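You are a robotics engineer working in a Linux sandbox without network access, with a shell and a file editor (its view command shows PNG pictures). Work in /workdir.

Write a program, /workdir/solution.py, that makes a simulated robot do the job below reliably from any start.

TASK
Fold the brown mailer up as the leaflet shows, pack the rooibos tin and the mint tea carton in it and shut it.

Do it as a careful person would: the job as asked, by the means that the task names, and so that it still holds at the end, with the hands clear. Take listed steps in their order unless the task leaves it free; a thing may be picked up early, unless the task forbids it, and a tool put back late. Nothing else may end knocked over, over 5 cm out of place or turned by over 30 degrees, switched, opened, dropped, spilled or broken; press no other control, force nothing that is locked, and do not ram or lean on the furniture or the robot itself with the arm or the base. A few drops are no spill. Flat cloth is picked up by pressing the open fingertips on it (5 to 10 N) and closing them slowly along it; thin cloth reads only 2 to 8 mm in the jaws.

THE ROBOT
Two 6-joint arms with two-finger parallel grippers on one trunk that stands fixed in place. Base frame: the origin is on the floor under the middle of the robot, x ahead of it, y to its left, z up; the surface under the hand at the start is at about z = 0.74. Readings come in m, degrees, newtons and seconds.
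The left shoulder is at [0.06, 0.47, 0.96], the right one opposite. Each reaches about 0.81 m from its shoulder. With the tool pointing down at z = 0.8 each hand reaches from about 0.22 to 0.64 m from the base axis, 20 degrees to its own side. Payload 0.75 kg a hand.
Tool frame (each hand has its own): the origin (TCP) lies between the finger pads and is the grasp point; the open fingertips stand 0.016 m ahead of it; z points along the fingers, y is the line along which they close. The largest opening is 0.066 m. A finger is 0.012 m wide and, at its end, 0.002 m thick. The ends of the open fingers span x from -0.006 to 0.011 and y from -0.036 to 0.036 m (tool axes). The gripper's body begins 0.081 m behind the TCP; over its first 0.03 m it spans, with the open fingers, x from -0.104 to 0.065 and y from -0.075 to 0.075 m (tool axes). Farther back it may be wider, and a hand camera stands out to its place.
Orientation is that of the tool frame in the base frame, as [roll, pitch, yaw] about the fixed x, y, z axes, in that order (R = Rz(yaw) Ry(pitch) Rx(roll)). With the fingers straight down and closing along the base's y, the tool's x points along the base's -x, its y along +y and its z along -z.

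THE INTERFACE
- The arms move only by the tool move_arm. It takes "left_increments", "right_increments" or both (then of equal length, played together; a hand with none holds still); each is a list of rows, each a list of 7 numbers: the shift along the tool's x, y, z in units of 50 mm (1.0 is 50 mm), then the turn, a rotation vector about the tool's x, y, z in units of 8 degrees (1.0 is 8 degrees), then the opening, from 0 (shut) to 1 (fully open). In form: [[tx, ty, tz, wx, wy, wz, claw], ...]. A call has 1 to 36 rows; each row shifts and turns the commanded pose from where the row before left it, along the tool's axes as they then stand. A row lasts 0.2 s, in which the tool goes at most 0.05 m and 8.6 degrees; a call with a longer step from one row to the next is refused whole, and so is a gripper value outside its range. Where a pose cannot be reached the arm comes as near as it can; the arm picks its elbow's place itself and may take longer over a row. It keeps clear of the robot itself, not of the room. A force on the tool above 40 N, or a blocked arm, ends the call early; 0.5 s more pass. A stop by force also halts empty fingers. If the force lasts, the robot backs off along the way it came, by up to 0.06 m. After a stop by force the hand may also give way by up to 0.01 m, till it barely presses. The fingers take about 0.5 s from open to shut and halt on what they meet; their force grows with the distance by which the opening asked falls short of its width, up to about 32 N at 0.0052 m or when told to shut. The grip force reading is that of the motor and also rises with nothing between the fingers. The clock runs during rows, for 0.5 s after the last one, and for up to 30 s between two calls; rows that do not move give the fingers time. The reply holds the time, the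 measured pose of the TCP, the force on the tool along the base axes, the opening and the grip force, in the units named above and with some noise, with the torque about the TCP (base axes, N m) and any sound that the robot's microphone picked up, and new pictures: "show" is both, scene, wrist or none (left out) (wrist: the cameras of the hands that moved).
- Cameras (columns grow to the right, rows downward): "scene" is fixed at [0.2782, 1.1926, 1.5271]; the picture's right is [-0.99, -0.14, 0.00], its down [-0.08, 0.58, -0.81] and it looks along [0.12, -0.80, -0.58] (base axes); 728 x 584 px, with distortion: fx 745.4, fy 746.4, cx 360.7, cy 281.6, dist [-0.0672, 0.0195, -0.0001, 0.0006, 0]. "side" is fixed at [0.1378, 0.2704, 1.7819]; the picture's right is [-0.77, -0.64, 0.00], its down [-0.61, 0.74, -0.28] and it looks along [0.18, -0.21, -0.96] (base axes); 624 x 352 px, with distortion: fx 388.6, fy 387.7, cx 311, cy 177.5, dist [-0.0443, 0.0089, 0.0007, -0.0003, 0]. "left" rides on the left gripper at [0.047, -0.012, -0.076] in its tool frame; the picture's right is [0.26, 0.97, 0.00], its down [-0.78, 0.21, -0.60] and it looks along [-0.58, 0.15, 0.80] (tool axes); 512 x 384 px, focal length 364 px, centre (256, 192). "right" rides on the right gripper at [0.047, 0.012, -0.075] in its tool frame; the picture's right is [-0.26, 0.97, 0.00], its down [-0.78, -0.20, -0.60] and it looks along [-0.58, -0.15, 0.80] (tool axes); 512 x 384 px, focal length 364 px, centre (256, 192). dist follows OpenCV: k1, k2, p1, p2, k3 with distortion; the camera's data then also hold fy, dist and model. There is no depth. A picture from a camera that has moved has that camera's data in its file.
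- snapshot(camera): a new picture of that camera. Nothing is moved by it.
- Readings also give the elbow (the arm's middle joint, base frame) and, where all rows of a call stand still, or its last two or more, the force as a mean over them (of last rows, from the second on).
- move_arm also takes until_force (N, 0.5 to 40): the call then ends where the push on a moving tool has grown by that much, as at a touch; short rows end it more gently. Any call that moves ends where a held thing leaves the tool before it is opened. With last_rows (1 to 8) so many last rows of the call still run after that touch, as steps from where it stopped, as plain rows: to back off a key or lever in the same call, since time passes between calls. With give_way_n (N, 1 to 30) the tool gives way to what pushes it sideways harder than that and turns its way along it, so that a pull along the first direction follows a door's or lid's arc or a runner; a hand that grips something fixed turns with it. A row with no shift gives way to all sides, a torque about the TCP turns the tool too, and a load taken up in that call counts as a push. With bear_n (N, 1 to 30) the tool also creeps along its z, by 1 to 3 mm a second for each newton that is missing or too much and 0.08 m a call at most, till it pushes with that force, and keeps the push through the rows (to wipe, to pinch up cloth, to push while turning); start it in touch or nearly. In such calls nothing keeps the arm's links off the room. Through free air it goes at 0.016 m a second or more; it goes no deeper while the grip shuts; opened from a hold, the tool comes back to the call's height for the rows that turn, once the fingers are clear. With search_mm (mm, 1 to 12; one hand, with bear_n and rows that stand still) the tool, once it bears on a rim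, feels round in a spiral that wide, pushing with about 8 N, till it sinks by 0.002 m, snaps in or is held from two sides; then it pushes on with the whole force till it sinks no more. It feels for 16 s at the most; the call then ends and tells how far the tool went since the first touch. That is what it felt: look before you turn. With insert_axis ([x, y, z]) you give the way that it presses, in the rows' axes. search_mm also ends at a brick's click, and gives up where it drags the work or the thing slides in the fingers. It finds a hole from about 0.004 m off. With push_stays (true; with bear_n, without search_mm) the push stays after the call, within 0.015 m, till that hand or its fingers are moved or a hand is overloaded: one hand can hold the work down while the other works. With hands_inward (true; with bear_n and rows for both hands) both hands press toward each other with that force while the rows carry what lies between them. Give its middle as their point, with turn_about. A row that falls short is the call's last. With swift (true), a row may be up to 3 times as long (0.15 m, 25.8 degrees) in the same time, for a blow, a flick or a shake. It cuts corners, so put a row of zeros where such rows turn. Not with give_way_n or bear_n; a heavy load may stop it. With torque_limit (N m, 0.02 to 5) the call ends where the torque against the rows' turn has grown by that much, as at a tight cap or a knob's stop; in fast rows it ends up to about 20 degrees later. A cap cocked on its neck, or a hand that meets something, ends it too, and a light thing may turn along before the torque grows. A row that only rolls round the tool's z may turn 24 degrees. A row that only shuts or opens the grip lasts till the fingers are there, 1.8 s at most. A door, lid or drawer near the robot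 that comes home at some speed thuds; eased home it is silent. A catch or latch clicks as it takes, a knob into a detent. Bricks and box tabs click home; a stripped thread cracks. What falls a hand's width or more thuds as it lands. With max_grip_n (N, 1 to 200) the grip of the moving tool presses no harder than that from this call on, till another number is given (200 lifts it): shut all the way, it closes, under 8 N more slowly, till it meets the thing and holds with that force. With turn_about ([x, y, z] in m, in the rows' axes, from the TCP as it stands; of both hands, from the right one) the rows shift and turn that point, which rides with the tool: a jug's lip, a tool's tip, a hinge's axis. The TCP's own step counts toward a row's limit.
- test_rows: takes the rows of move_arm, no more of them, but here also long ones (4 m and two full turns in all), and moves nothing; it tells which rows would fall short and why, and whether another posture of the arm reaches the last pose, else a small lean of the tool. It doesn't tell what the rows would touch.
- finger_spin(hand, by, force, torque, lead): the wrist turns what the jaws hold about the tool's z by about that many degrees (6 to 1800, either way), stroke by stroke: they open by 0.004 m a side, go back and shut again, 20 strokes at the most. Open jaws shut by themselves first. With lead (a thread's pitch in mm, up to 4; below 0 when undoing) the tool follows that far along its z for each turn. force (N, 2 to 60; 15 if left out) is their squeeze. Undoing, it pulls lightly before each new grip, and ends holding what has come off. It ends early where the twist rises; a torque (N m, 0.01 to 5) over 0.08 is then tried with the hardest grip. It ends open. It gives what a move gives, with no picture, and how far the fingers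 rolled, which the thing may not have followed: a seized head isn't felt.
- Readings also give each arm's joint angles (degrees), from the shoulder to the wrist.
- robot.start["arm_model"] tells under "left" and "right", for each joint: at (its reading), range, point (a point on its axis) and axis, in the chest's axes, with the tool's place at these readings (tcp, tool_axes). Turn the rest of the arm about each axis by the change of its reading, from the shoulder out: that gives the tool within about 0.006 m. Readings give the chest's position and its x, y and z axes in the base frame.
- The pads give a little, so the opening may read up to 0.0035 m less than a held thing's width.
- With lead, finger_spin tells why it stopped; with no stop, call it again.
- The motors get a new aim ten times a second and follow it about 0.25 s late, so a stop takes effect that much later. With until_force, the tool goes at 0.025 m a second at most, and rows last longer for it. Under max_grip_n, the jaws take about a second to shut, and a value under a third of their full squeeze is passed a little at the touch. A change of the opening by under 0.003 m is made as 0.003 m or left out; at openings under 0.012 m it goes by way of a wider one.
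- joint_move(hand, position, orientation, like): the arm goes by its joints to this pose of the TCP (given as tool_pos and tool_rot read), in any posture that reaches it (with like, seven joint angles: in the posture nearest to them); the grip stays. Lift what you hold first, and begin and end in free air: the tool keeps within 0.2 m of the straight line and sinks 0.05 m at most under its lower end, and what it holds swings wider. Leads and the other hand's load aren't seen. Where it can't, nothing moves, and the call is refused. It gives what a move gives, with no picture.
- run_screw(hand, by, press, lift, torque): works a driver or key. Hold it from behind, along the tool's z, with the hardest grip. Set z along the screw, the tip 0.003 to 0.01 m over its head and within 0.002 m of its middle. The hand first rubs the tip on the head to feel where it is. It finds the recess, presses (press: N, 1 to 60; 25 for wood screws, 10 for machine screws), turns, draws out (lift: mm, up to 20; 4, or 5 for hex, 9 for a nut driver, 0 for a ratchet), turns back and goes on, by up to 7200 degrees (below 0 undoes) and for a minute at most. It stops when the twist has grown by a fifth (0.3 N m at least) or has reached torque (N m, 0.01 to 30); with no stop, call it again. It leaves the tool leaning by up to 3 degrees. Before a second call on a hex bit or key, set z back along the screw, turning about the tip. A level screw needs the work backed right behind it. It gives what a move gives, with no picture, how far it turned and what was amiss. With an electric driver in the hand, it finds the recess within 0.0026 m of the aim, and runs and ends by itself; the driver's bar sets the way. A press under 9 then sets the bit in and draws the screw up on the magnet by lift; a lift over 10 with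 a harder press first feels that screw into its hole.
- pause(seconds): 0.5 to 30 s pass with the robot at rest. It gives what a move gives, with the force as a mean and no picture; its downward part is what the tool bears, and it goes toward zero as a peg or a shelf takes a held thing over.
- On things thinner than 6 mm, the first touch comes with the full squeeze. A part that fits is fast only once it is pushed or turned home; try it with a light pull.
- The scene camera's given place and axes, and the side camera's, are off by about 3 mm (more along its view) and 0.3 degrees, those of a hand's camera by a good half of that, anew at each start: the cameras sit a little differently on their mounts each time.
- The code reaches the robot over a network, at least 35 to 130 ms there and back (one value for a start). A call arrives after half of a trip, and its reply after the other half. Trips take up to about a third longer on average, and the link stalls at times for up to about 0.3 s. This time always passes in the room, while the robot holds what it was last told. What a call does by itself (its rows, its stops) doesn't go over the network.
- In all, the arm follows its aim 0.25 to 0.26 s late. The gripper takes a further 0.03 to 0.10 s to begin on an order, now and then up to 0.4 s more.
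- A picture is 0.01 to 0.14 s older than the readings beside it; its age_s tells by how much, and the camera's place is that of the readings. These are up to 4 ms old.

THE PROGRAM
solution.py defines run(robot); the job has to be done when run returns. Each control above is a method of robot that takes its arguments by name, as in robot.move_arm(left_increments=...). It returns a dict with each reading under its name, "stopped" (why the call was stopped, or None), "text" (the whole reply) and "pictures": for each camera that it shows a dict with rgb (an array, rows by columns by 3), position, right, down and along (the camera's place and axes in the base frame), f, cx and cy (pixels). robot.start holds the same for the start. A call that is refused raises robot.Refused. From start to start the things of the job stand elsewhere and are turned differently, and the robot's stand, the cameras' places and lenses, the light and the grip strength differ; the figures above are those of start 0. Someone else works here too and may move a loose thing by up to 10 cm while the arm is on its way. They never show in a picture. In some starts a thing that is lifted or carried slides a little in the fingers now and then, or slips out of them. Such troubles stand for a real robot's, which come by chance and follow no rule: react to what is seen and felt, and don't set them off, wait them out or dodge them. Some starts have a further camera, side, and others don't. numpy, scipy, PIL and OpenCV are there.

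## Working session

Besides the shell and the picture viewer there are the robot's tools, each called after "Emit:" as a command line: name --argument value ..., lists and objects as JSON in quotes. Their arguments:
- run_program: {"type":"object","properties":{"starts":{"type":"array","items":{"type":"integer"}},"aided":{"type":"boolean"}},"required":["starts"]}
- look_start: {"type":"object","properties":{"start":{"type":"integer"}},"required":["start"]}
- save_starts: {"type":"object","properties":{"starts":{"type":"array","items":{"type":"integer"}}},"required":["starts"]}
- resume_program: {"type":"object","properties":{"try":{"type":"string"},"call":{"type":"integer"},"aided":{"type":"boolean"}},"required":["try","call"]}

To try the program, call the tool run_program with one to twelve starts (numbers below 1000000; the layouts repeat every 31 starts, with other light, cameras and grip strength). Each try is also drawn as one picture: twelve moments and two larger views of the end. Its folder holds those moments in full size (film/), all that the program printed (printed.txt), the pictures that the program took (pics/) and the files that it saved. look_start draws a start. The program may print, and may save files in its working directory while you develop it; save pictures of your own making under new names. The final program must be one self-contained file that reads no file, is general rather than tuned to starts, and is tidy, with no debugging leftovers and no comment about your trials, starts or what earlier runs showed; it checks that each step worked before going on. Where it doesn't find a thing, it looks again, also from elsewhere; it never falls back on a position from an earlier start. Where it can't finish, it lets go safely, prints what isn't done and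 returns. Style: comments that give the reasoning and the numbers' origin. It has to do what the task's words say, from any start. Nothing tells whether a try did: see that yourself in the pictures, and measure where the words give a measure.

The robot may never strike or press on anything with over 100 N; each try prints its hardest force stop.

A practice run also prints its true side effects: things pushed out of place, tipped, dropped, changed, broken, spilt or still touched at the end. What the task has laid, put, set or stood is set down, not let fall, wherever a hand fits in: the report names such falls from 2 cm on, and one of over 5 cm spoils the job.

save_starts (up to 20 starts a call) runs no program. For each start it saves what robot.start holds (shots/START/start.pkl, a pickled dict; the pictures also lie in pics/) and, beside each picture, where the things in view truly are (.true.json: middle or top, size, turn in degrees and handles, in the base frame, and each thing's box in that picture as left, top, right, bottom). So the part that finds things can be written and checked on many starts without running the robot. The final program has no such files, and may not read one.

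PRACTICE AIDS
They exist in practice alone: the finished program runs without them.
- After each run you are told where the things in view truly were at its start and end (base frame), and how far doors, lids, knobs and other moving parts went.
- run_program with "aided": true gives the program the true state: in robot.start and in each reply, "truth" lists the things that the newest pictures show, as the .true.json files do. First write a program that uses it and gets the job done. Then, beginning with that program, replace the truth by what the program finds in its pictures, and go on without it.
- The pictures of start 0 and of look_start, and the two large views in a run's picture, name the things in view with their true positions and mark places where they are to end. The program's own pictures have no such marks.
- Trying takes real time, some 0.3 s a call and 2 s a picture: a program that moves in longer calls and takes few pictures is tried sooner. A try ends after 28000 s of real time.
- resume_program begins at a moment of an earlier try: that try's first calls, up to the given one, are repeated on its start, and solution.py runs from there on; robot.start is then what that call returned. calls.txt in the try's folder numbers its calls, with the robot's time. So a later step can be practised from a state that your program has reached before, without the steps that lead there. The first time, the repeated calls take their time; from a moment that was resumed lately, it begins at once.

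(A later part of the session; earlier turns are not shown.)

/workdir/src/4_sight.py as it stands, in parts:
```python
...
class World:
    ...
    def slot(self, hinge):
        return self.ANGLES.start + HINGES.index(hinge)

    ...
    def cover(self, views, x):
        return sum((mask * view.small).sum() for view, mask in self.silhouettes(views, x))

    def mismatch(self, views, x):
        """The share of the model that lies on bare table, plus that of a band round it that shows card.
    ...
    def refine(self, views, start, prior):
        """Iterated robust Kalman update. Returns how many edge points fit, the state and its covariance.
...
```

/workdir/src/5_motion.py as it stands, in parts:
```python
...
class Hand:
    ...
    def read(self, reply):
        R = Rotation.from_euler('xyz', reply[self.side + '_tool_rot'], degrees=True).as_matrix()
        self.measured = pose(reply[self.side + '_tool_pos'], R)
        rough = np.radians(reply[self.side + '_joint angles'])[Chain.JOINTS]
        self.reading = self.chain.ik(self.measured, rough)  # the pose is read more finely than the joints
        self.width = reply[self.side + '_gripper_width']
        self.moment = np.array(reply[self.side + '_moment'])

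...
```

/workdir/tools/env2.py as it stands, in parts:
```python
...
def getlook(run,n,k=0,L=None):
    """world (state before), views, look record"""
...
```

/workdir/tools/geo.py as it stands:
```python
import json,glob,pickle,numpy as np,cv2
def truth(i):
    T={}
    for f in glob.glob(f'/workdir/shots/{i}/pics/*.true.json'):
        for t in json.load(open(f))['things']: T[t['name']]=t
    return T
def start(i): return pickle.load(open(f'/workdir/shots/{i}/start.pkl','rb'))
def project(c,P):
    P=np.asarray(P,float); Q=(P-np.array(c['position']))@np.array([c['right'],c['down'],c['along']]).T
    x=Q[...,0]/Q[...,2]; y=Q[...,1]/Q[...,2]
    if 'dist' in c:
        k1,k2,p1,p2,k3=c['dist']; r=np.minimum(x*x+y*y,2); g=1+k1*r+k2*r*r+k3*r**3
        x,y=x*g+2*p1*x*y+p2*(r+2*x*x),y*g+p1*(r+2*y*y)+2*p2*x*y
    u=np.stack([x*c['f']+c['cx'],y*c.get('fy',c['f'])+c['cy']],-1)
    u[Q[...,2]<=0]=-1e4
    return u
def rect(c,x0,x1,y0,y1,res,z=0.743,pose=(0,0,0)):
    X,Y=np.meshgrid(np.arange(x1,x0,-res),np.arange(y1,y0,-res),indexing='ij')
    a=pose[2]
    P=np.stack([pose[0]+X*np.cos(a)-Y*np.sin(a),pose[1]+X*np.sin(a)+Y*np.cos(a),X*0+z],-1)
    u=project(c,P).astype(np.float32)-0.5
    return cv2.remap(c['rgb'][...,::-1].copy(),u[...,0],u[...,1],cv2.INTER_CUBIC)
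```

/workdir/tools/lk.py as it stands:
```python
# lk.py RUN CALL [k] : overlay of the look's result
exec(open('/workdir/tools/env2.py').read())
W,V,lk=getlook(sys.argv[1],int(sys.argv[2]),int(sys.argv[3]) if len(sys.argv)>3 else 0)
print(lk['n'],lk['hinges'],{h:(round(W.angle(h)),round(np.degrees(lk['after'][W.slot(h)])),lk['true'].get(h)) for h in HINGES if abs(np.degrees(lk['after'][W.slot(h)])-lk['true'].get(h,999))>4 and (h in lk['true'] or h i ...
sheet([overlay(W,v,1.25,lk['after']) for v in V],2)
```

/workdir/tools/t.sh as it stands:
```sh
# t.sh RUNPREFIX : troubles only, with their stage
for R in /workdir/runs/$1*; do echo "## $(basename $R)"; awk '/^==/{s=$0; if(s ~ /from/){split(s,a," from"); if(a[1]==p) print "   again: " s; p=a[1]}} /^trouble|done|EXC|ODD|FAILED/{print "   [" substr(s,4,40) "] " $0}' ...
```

Emit:
run_program --starts '[620014,45,76]' --aided true

```text
start 620014: the program ran to its end; ended at 909 s after 332 calls; force stops 0; side effects: none; picture: runs/100_start620014/film.png
truly, at the start (base frame, m): brown mailer middle [0.299, 0.041, 0.741], turned -121.0 degrees; rooibos tin middle [0.253, 0.346, 0.749], turned 160.0 degrees; brown mailer inside top [0.302, 0.039, 0.743], turned -121.0 degrees; mint tea carton middle [0.378, -0.339, 0.749], turned -125.0 degrees; brown mailer left wall top middle [0.384, 0.183, 0.741], turned to 0.0 degrees (shut 90.0, open 0.0); brown mailer left inner wall middle [0.401, 0.212, 0.741], turned to 0.0 degrees (shut 90.0, open 0.0); brown mailer left outer wall middle [0.366, 0.153, 0.741], turned to -0.0 degrees (shut 90.0, open 0.0); brown mailer right back ear middle [0.311, -0.106, 0.741], turned to 0.0 degrees (shut 90.0, open 0.0); brown mailer left front ear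 middle [0.286, 0.189, 0.741], turned to -0.0 degrees (shut 90.0, open 0.0); brown mailer right lid wing middle [0.391, -0.143, 0.741], turned to 0.0 degrees (shut 90.0, open 0.0); brown mailer left back ear middle [0.435, 0.1, 0.741], turned to 0.0 degrees (shut 90.0, open 0.0); brown mailer right outer wall middle [0.231, -0.07, 0.741], turned to -0.0 degrees (shut 90.0, open 0.0); brown mailer right wall top middle [0.213, -0.1, 0.741], turned to 0.0 degrees (shut 90.0, open 0.0); brown mailer back wall middle [0.374, -0.004, 0.741], turned to -0.0 degrees (shut 90.0, open 0.0); brown mailer right inner wall middle [0.196, -0.129, 0.741], turned to 0.0 degrees (shut 90.0, open 0.0); brown mailer lid middle [0.448, -0.049, 0.741], turned to -0.0 degrees (shut 90.0, open 0.0)
truly, at the end (base frame, m): brown mailer middle [0.388, -0.007, 0.741], turned -81.0 degrees; rooibos tin middle [0.387, 0.022, 0.752], turned 11.0 degrees; brown mailer inside top [0.392, -0.006, 0.743], turned -81.0 degrees; mint tea carton middle [0.399, -0.046, 0.752], turned -168.0 degrees; brown mailer left lid wing middle [0.428, 0.111, 0.86], turned to 2.6 degrees (shut 90.0, open 0.0); brown mailer right wall top middle [0.404, -0.101, 0.805], turned to 80.0 degrees (shut 90.0, open 0.0); brown mailer right lid wing middle [0.465, -0.106, 0.86], turned to -0.1 degrees (shut 90.0, open 0.0); brown mailer left wall top middle [0.373, 0.087, 0.805], turned to 80.3 degrees (shut 90.0, open 0.0); brown mailer right front ear middle [0.373, -0.106, 0.772], turned to 89.8 degrees (shut 90.0, open 0.0); brown mailer right outer wall middle [0.404, -0.104, 0.773], turned to 89.6 degrees (shut 90.0, open 0.0); brown mailer left back ear middle [0.404, 0.092, 0.772], turned to 89.7 degrees (shut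 90.0, open 0.0); brown mailer left outer wall middle [0.372, 0.09, 0.773], turned to 89.6 degrees (shut 90.0, open 0.0); brown mailer right inner wall middle [0.403, -0.097, 0.775], turned to 99.3 degrees (shut 90.0, open 0.0); brown mailer left inner wall middle [0.374, 0.083, 0.775], turned to 99.0 degrees (shut 90.0, open 0.0); brown mailer right back ear middle [0.435, -0.096, 0.772], turned to 89.6 degrees (shut 90.0, open 0.0); brown mailer left front ear middle [0.342, 0.082, 0.772], turned to 89.9 degrees (shut 90.0, open 0.0)
truly, parts that move: brown mailer left wall top turns from 90 (shut) to 0 (open) degrees: 0 at the start, -0.2 to 98.8 on the way, 80.3 at the end; brown mailer left inner wall turns from 90 (shut) to 0 (open) degrees: 0 at the start, -0.2 to 104.8 on the way, 99 at the end; brown mailer left outer wall turns from 90 (shut) to 0 (open) degrees: -0 at the start, -0.1 to 90.6 on the way, 89.6 at the end; brown mailer right back ear turns from 90 (shut) to 0 (open) degrees: 0 at the start, -11.8 to 172 on the way, 89.6 at the end; brown mailer left front ear turns from 90 (shut) to 0 (open) degrees: -0 at the start, -31.2 to 172 on the way, 89.9 at the end; brown mailer right lid wing turns from 90 (shut) to 0 (open) degrees: 0 at the start, -0.1 to 0.3 on the way, -0.1 at the end; brown mailer left back ear turns from 90 (shut) to 0 (open) degrees: 0 at the start, -24.1 to 172 on the way, 89.7 at the end; brown mailer right outer wall turns from 90 (shut) to 0 (open) degrees: -0 at the start, -0 to 90.9 on the way, 89.6 at the end

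start 45: the program ran to its end; ended at 872 s after 332 calls; force stops 0; side effects: none; picture: runs/100_start45/film.png
truly, at the start (base frame, m): brown mailer middle [0.299, 0.041, 0.741], turned -121.0 degrees; rooibos tin middle [0.253, 0.346, 0.749], turned 160.0 degrees; brown mailer inside top [0.302, 0.039, 0.743], turned -121.0 degrees; mint tea carton middle [0.378, -0.339, 0.749], turned -125.0 degrees; brown mailer right back ear middle [0.311, -0.106, 0.741], turned to 0.0 degrees (shut 90.0, open 0.0); brown mailer right lid wing middle [0.391, -0.143, 0.741], turned to 0.0 degrees (shut 90.0, open 0.0); brown mailer right outer wall middle [0.231, -0.07, 0.741], turned to -0.0 degrees (shut 90.0, open 0.0); brown mailer right wall top middle [0.213, -0.1, 0.741], turned to 0.0 degrees (shut 90.0, open 0.0); brown mailer right inner wall middle [0.196, -0.129, 0.741], turned to 0.0 degrees (shut 90.0, open 0.0); brown mailer back wall middle [0.374, -0.004, 0.741], turned to -0.0 degrees (shut 90.0, open 0.0); brown mailer lid middle [0.448, -0.049, 0.741], turned to -0.0 degrees (shut 90.0, open 0.0); brown mailer tuck flap middle [0.519, -0.091, 0.741], turned to -0.0 degrees (shut 90.0, open 0.0); brown mailer right front ear middle [0.162, -0.017, 0.741], turned to -0.0 degrees (shut 90.0, open 0.0); brown mailer left front ear middle [0.286, 0.189, 0.741], turned to -0.0 degrees (shut 90.0, open 0.0); brown mailer left outer wall middle [0.366, 0.153, 0.741], turned to -0.0 degrees (shut 90.0, open 0.0); brown mailer left wall top middle [0.384, 0.183, 0.741], turned to 0.0 degrees (shut 90.0, open 0.0)
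truly, at the end (base frame, m): brown mailer middle [0.372, -0.005, 0.741], turned -90.0 degrees; rooibos tin middle [0.38, 0.031, 0.752], turned 0.0 degrees; brown mailer inside top [0.376, -0.005, 0.743], turned -90.0 degrees; mint tea carton middle [0.376, -0.045, 0.752], turned 1.0 degrees; brown mailer right wall top middle [0.371, -0.101, 0.805], turned to 82.1 degrees (shut 90.0, open 0.0); brown mailer left wall top middle [0.372, 0.09, 0.805], turned to 82.3 degrees (shut 90.0, open 0.0); brown mailer right outer wall middle [0.371, -0.104, 0.773], turned to 89.6 degrees (shut 90.0, open 0.0); brown mailer right back ear middle [0.402, -0.101, 0.771], turned to 89.5 degrees (shut 90.0, open 0.0); brown mailer right inner wall middle [0.371, -0.097, 0.774], turned to 97.2 degrees (shut 90.0, open 0.0); brown mailer right front ear middle [0.339, -0.1, 0.772], turned to 89.5 degrees (shut 90.0, open 0.0); brown mailer left outer wall middle [0.372, 0.093, 0.773], turned to 89.6 degrees (shut 90.0, open 0.0); brown mailer right lid wing middle [0.372, -0.089, 0.779], turned to 98.0 degrees (shut 90.0, open 0.0); brown mailer left inner wall middle [0.372, 0.086, 0.774], turned to 97.0 degrees (shut 90.0, open 0.0); brown mailer left back ear middle [0.403, 0.09, 0.771], turned to 89.5 degrees (shut 90.0, open 0.0); brown mailer left front ear middle [0.34, 0.09, 0.772], turned to 89.5 degrees (shut 90.0, open 0.0); brown mailer left lid wing middle [0.373, 0.078, 0.779], turned to 98.1 degrees (shut 90.0, open 0.0)
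truly, parts that move: brown mailer right back ear turns from 90 (shut) to 0 (open) degrees: 0 at the start, -11.3 to 172 on the way, 89.5 at the end; brown mailer right lid wing turns from 90 (shut) to 0 (open) degrees: 0 at the start, -0.2 to 172 on the way, 98 at the end; brown mailer right outer wall turns from 90 (shut) to 0 (open) degrees: -0 at the start, -0 to 90.8 on the way, 89.6 at the end; brown mailer right wall top turns from 90 (shut) to 0 (open) degrees: 0 at the start, -1.5 to 98.3 on the way, 82.1 at the end; brown mailer right inner wall turns from 90 (shut) to 0 (open) degrees: 0 at the start, -0.1 to 108.9 on the way, 97.2 at the end; brown mailer back wall turns from 90 (shut) to 0 (open) degrees: -0 at the start, -0.1 to 146 on the way, 90.9 at the end; brown mailer lid turns from 90 (shut) to 0 (open) degrees: -0 at the start, -3.5 to 91.5 on the way, 91.5 at the end; brown mailer tuck flap turns from 90 (shut) to 0 (open) degrees: -0 at the start, -0 to 111.7 on the way, 88.1 at the end

start 76: the program ran to its end; ended at 850 s after 316 calls; force stops 0; side effects: none; picture: runs/100_start76/film.png
truly, at the start (base frame, m): brown mailer middle [0.298, 0.042, 0.741], turned -121.0 degrees; rooibos tin middle [0.253, 0.346, 0.749], turned 160.0 degrees; brown mailer inside top [0.302, 0.04, 0.743], turned -121.0 degrees; mint tea carton middle [0.378, -0.339, 0.749], turned -125.0 degrees; brown mailer right back ear middle [0.311, -0.106, 0.741], turned to 0.0 degrees (shut 90.0, open 0.0); brown mailer right lid wing middle [0.391, -0.143, 0.741], turned to 0.0 degrees (shut 90.0, open 0.0); brown mailer left outer wall middle [0.366, 0.153, 0.741], turned to -0.0 degrees (shut 90.0, open 0.0); brown mailer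 left front ear middle [0.286, 0.189, 0.741], turned to -0.0 degrees (shut 90.0, open 0.0); brown mailer left wall top middle [0.383, 0.183, 0.741], turned to 0.0 degrees (shut 90.0, open 0.0); brown mailer right outer wall middle [0.231, -0.07, 0.741], turned to -0.0 degrees (shut 90.0, open 0.0); brown mailer right wall top middle [0.213, -0.1, 0.741], turned to 0.0 degrees (shut 90.0, open 0.0); brown mailer back wall middle [0.374, -0.004, 0.741], turned to -0.0 degrees (shut 90.0, open 0.0); brown mailer left inner wall middle [0.401, 0.212, 0.741], turned to 0.0 degrees (shut 90.0, open 0.0); brown mailer lid middle [0.448, -0.048, 0.741], turned to -0.0 degrees (shut 90.0, open 0.0); brown mailer front wall middle [0.223, 0.087, 0.741], turned to 0.0 degrees (shut 90.0, open 0.0); brown mailer right inner wall middle [0.196, -0.129, 0.741], turned to 0.0 degrees (shut 90.0, open 0.0)
truly, at the end (base frame, m): brown mailer middle [0.373, -0.003, 0.741], turned -90.0 degrees; rooibos tin middle [0.38, 0.031, 0.752], turned 1.0 degrees; brown mailer inside top [0.377, -0.003, 0.743], turned -90.0 degrees; mint tea carton middle [0.375, -0.041, 0.752], turned -178.0 degrees; brown mailer right wall top middle [0.373, -0.098, 0.805], turned to 80.3 degrees (shut 90.0, open 0.0); brown mailer left wall top middle [0.373, 0.092, 0.805], turned to 82.1 degrees (shut 90.0, open 0.0); brown mailer right outer wall middle [0.373, -0.102, 0.773], turned to 89.6 degrees (shut 90.0, open 0.0); brown mailer right back ear middle [0.404, -0.098, 0.771], turned to 89.5 degrees (shut 90.0, open 0.0); brown mailer right inner wall middle [0.373, -0.095, 0.775], turned to 98.9 degrees (shut 90.0, open 0.0); brown mailer left outer wall middle [0.373, 0.095, 0.773], turned to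 89.6 degrees (shut 90.0, open 0.0); brown mailer right lid wing middle [0.374, -0.087, 0.779], turned to 97.9 degrees (shut 90.0, open 0.0); brown mailer left inner wall middle [0.373, 0.088, 0.774], turned to 97.2 degrees (shut 90.0, open 0.0); brown mailer left back ear middle [0.404, 0.092, 0.771], turned to 89.5 degrees (shut 90.0, open 0.0); brown mailer left front ear middle [0.341, 0.092, 0.772], turned to 89.5 degrees (shut 90.0, open 0.0); brown mailer left lid wing middle [0.374, 0.08, 0.779], turned to 98.5 degrees (shut 90.0, open 0.0); brown mailer lid middle [0.373, -0.003, 0.802], turned to 91.5 degrees (shut 90.0, open 0.0)
truly, parts that move: brown mailer right back ear turns from 90 (shut) to 0 (open) degrees: 0 at the start, -11.5 to 172 on the way, 89.5 at the end; brown mailer right lid wing turns from 90 (shut) to 0 (open) degrees: 0 at the start, 0 to 172 on the way, 97.9 at the end; brown mailer left outer wall turns from 90 (shut) to 0 (open) degrees: -0 at the start, -0.1 to 90.6 on the way, 89.6 at the end; brown mailer left front ear turns from 90 (shut) to 0 (open) degrees: -0 at the start, -31.7 to 172 on the way, 89.5 at the end; brown mailer left wall top turns from 90 (shut) to 0 (open) degrees: 0 at the start, -0.1 to 98.5 on the way, 82.1 at the end; brown mailer right outer wall turns from 90 (shut) to 0 (open) degrees: -0 at the start, -0.1 to 91 on the way, 89.6 at the end; brown mailer right wall top turns from 90 (shut) to 0 (open) degrees: 0 at the start, -0.1 to 92.7 on the way, 80.3 at the end; brown mailer back wall turns from 90 (shut) to 0 (open) degrees: -0 at the start, -0.1 to 146.3 on the way, 90.9 at the end
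```

```bash
cd /workdir && cp keep/final_097.py solution.py; awk '/^== pack the mint/{f=1} f' runs/100_start620014/out.txt | grep -E "^==|look|trouble|done" | cut -c1-200; for s in 45 76; do grep -A14 '^== fold the tuck' runs/100_start$s/out.txt | grep look; done; sh tools/t.sh 100
```

```text
== pack the mint tea carton from #249 t=658
#261 look_in<pack r -28 10 174 w53.4
#263 look_in<pack r -40 140 133 w53.4
  look ok le+ri+sc mis 0.00 1s box(373 -3 -1) err(1 -5 -1)
== fold the tuck flap from #267 t=693
  look ok le+ri+sc mis 0.01 1s box(373 -3 -1) err(1 -4 -1) tuck=-2
== fold the tuck flap from #278 t=737
trouble: the left hand has not got hold of the tuck flap (opening 0.0 mm)
  look ok le+ri+sc mis 0.01 1s box(375 -4 1) err(0 -4 -0) tuck=-2
== fold the tuck flap from #291 t=778
trouble: the left hand has not got hold of the tuck flap (opening 0.0 mm)
  look ok le+ri+sc mis 0.01 1s box(377 -5 2) err(1 -4 -1) tuck=-1
== fold the tuck flap from #304 t=818
trouble: the left hand has not got hold of the tuck flap (opening 0.0 mm)
  look ok le+ri+sc mis 0.00 1s box(382 -9 5) err(0 -5 -1) tuck=-24
== fold the tuck flap from #317 t=860
trouble: the left hand has not got hold of the tuck flap (opening 0.0 mm)
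  look ok le+ri+sc mis 0.01 1s box(389 -11 9) err(1 -4 -0) tuck=-16
not done, with all that follows it: fold the tuck flap (it has not held after five tries)
  look ok le+ri+sc mis 0.00 1s box(370 -5 0) err(0 -4 -1) tuck=61
  look ok le+ri+sc mis 0.00 1s box(375 -2 -0) err(2 -4 -0) tuck=63
## 100_start45
   [raise the back wall from #26 t=29] trouble: the mint tea carton is no longer under the hand
   again: == raise the back wall from #39 t=55
   [roll the right wall in from #174 t=446] #207 roll_side<side_wall r 20 92 49 w10.8 ODD {'heard': 'click, click'}
   [roll the left wall in from #213 t=543] #237 roll_side<side_wall l 20 92 47 w11.9 | Linner=100 Ltop=80 ODD {'heard': 'click, click'}
   [shut the lid from #317 t=840] done: the mailer is folded, packed and shut
## 100_start620014
   [roll the right wall in from #165 t=439] #196 roll_side<side_wall r 19 93 48 w9.9 ODD {'heard': 'click, click'}
   [roll the left wall in from #202 t=535] #216 roll_side<side_wall l 20 86 49 e 3 -5 3 w31.4 | Lbear=94 Ltop=99 Linner=42 Louter=90 Lfear=94 ODD {'stopped in row 11 (left hand)': 'the held 
   [roll the left wall in from #202 t=535] #225 roll_side<side_wall l 17 93 47 w9.6 ODD {'heard': 'click, click'}
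   again: == fold the tuck flap from #278 t=737
   [fold the tuck flap from #278 t=737] trouble: the left hand has not got hold of the tuck flap (opening 0.0 mm)
   again: == fold the tuck flap from #291 t=778
   [fold the tuck flap from #291 t=778] trouble: the left hand has not got hold of the tuck flap (opening 0.0 mm)
   again: == fold the tuck flap from #304 t=818
   [fold the tuck flap from #304 t=818] trouble: the left hand has not got hold of the tuck flap (opening 0.0 mm)
   again: == fold the tuck flap from #317 t=860
   [fold the tuck flap from #317 t=860] trouble: the left hand has not got hold of the tuck flap (opening 0.0 mm)
   [fold the tuck flap from #317 t=860] not done, with all that follows it: fold the tuck flap (it has not held after five tries)
## 100_start76
   [roll the right wall in from #160 t=426] #184 roll_side<side_wall r 20 85 48 e 3 -6 3 w33.4 | Rbear=92 Rinner=51 Rtop=89 Rfear=94 ODD {'stopped in row 9 (right hand)': 'the held thing lef
   [roll the right wall in from #160 t=426] #191 roll_side<side_wall r 19 92 51 w9.5 | Rtop=80 Rinner=101 ODD {'heard': 'click, click'}
   [roll the left wall in from #197 t=522] #221 roll_side<side_wall l 19 91 50 w11.4 ODD {'heard': 'click, click'}
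   [shut the lid from #301 t=818] done: the mailer is folded, packed and shut
```

```bash
cd /workdir && python3 tools/lk.py 100_start620014 270 && cat > tmp/tk.py <<'E'
exec(open('/workdir/tools/env2.py').read())
W,V,lk=getlook(sys.argv[1],int(sys.argv[2]))
x=lk['after'].copy(); i=W.slot('tuck')
for a in range(-24,121,8):
    x[i]=np.radians(a)
    pr=W.x.copy(); pr[i]=x[i]
    c,y,P=W.refine(V,x,pr)
    print(a,[round(float(W.cover([v],x))) for v in V],round(W.mismatch(V,x),3),c,round(np.degrees(y[i])),round(np.degrees(P[i,i]**.5),1))
v=V[-1]
im=np.dstack([v.card*255,v.table*255,v.card*0]).astype(np.uint8)
cv2.imwrite('/workdir/tmp/v2.png',np.hstack([v.picture['rgb'][...,::-1],im]))
E
python3 tmp/tk.py 100_start620014 270
```

```text
278 ['tuck'] {'tuck': (61, -2, None)}
-24 [1750, 1812, 1058] 0.007 821 -27 3.7
-16 [1750, 1812, 1051] 0.008 821 -11 2.6
-8 [1750, 1812, 1040] 0.009 824 -10 3.1
0 [1750, 1812, 1028] 0.01 823 -1 2.0
8 [1750, 1812, 1020] 0.011 824 1 2.6
16 [1750, 1812, 1005] 0.012 818 16 7.8
24 [1750, 1812, 992] 0.012 819 18 2.1
32 [1750, 1812, 976] 0.011 817 32 7.9
40 [1750, 1812, 969] 0.007 815 40 8.0
48 [1750, 1812, 974] 0.003 817 48 8.0
56 [1750, 1812, 977] 0.003 819 56 8.0
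64 [1750, 1812, 980] 0.003 816 64 8.0
72 [1750, 1812, 978] 0.003 858 71 0.9
80 [1750, 1812, 978] 0.003 857 71 0.9
88 [1750, 1812, 978] 0.003 856 87 2.2
96 [1750, 1812, 978] 0.003 853 95 6.2
104 [1750, 1812, 978] 0.003 888 106 7.4
112 [1750, 1812, 978] 0.003 885 115 7.3
120 [1750, 1812, 978] 0.003 877 122 7.3
```

View /workdir/tmp/v.png

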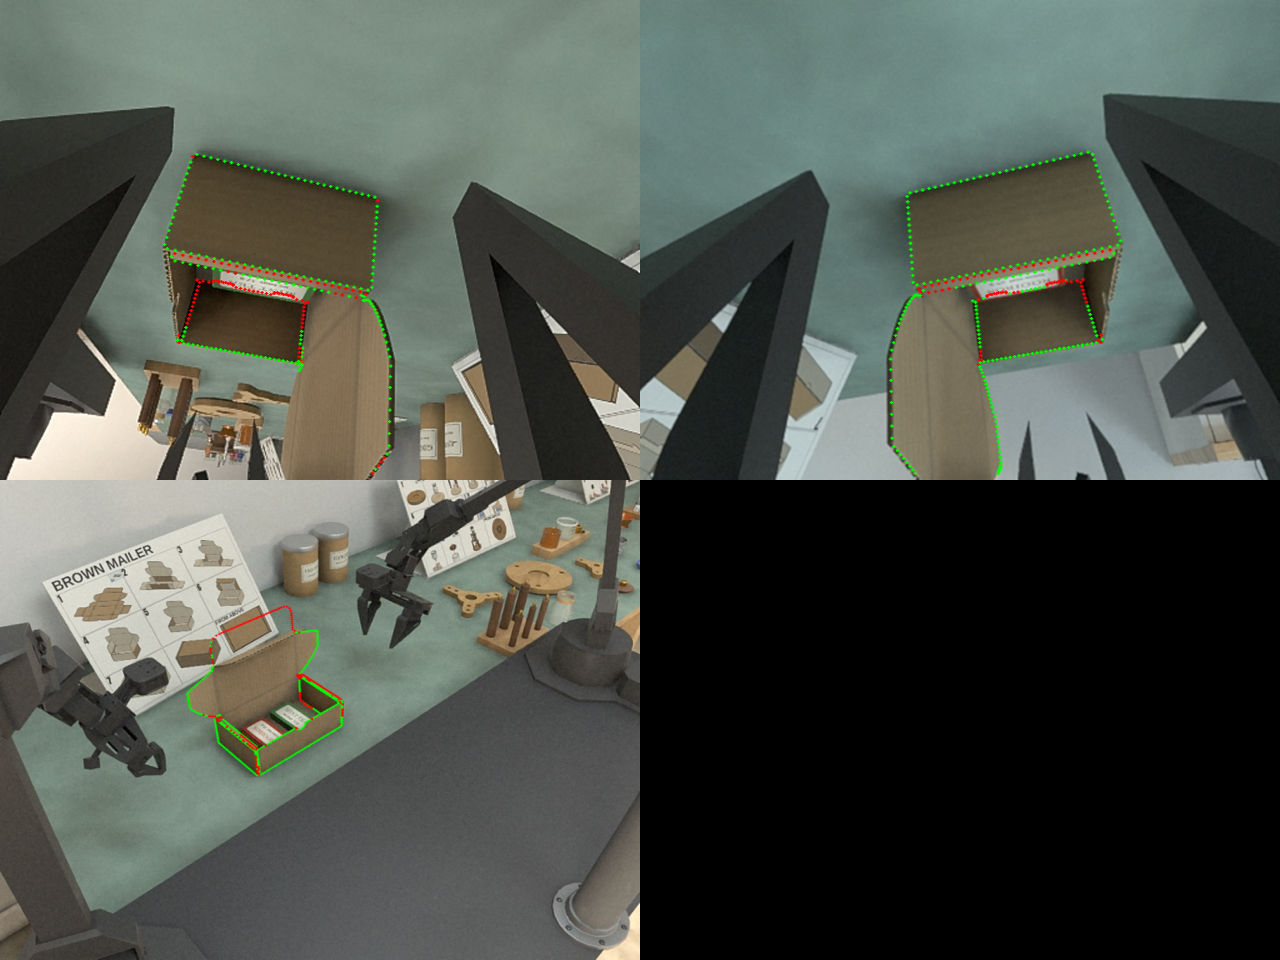

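View /workdir/tmp/v2.png

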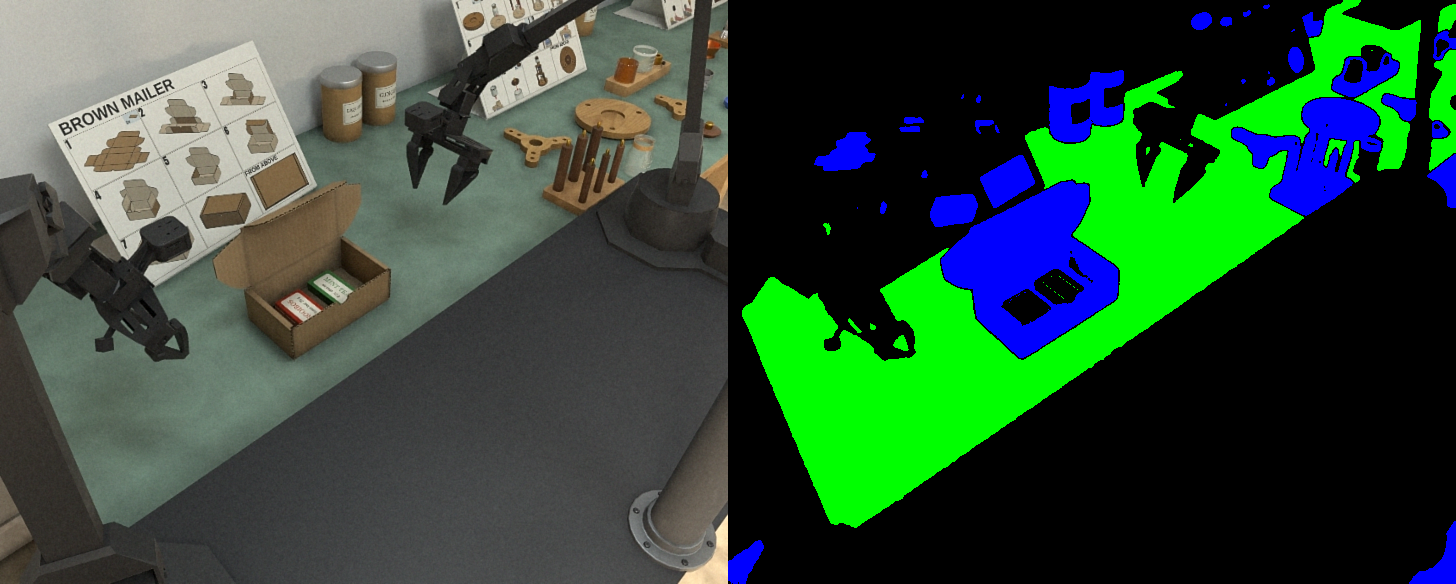

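```bash
cd /workdir && nproc; free -g | head -2; ls tools; ls runs | sed 's/_start.*//' | sort | uniq -c | tail -22 | tr '\n' ' '; ls runs/*/log.pkl | wc -l; du -sh runs
```

```text
2
               total        used        free      shared  buff/cache   available
Mem:               3           0           3           0           0           3
build.py
clr.py
dry.py
dry2.py
dryall.sh
ed.py
env.py
env2.py
f.py
fronts.py
geo.py
last.sh
lk.py
mk.py
mont.py
o.sh
pics.py
plot.py
pries.py
proof.py
rolls.py
s.sh
t.sh
      1 079       1 080       1 081       1 082       4 083       1 084       8 085       1 086      12 087      12 088       1 089       1 090      12 091       1 092      12 093       1 094       6 095      12 096      12 097      12 098      12 099       3 100 183
9.3G	runs
```

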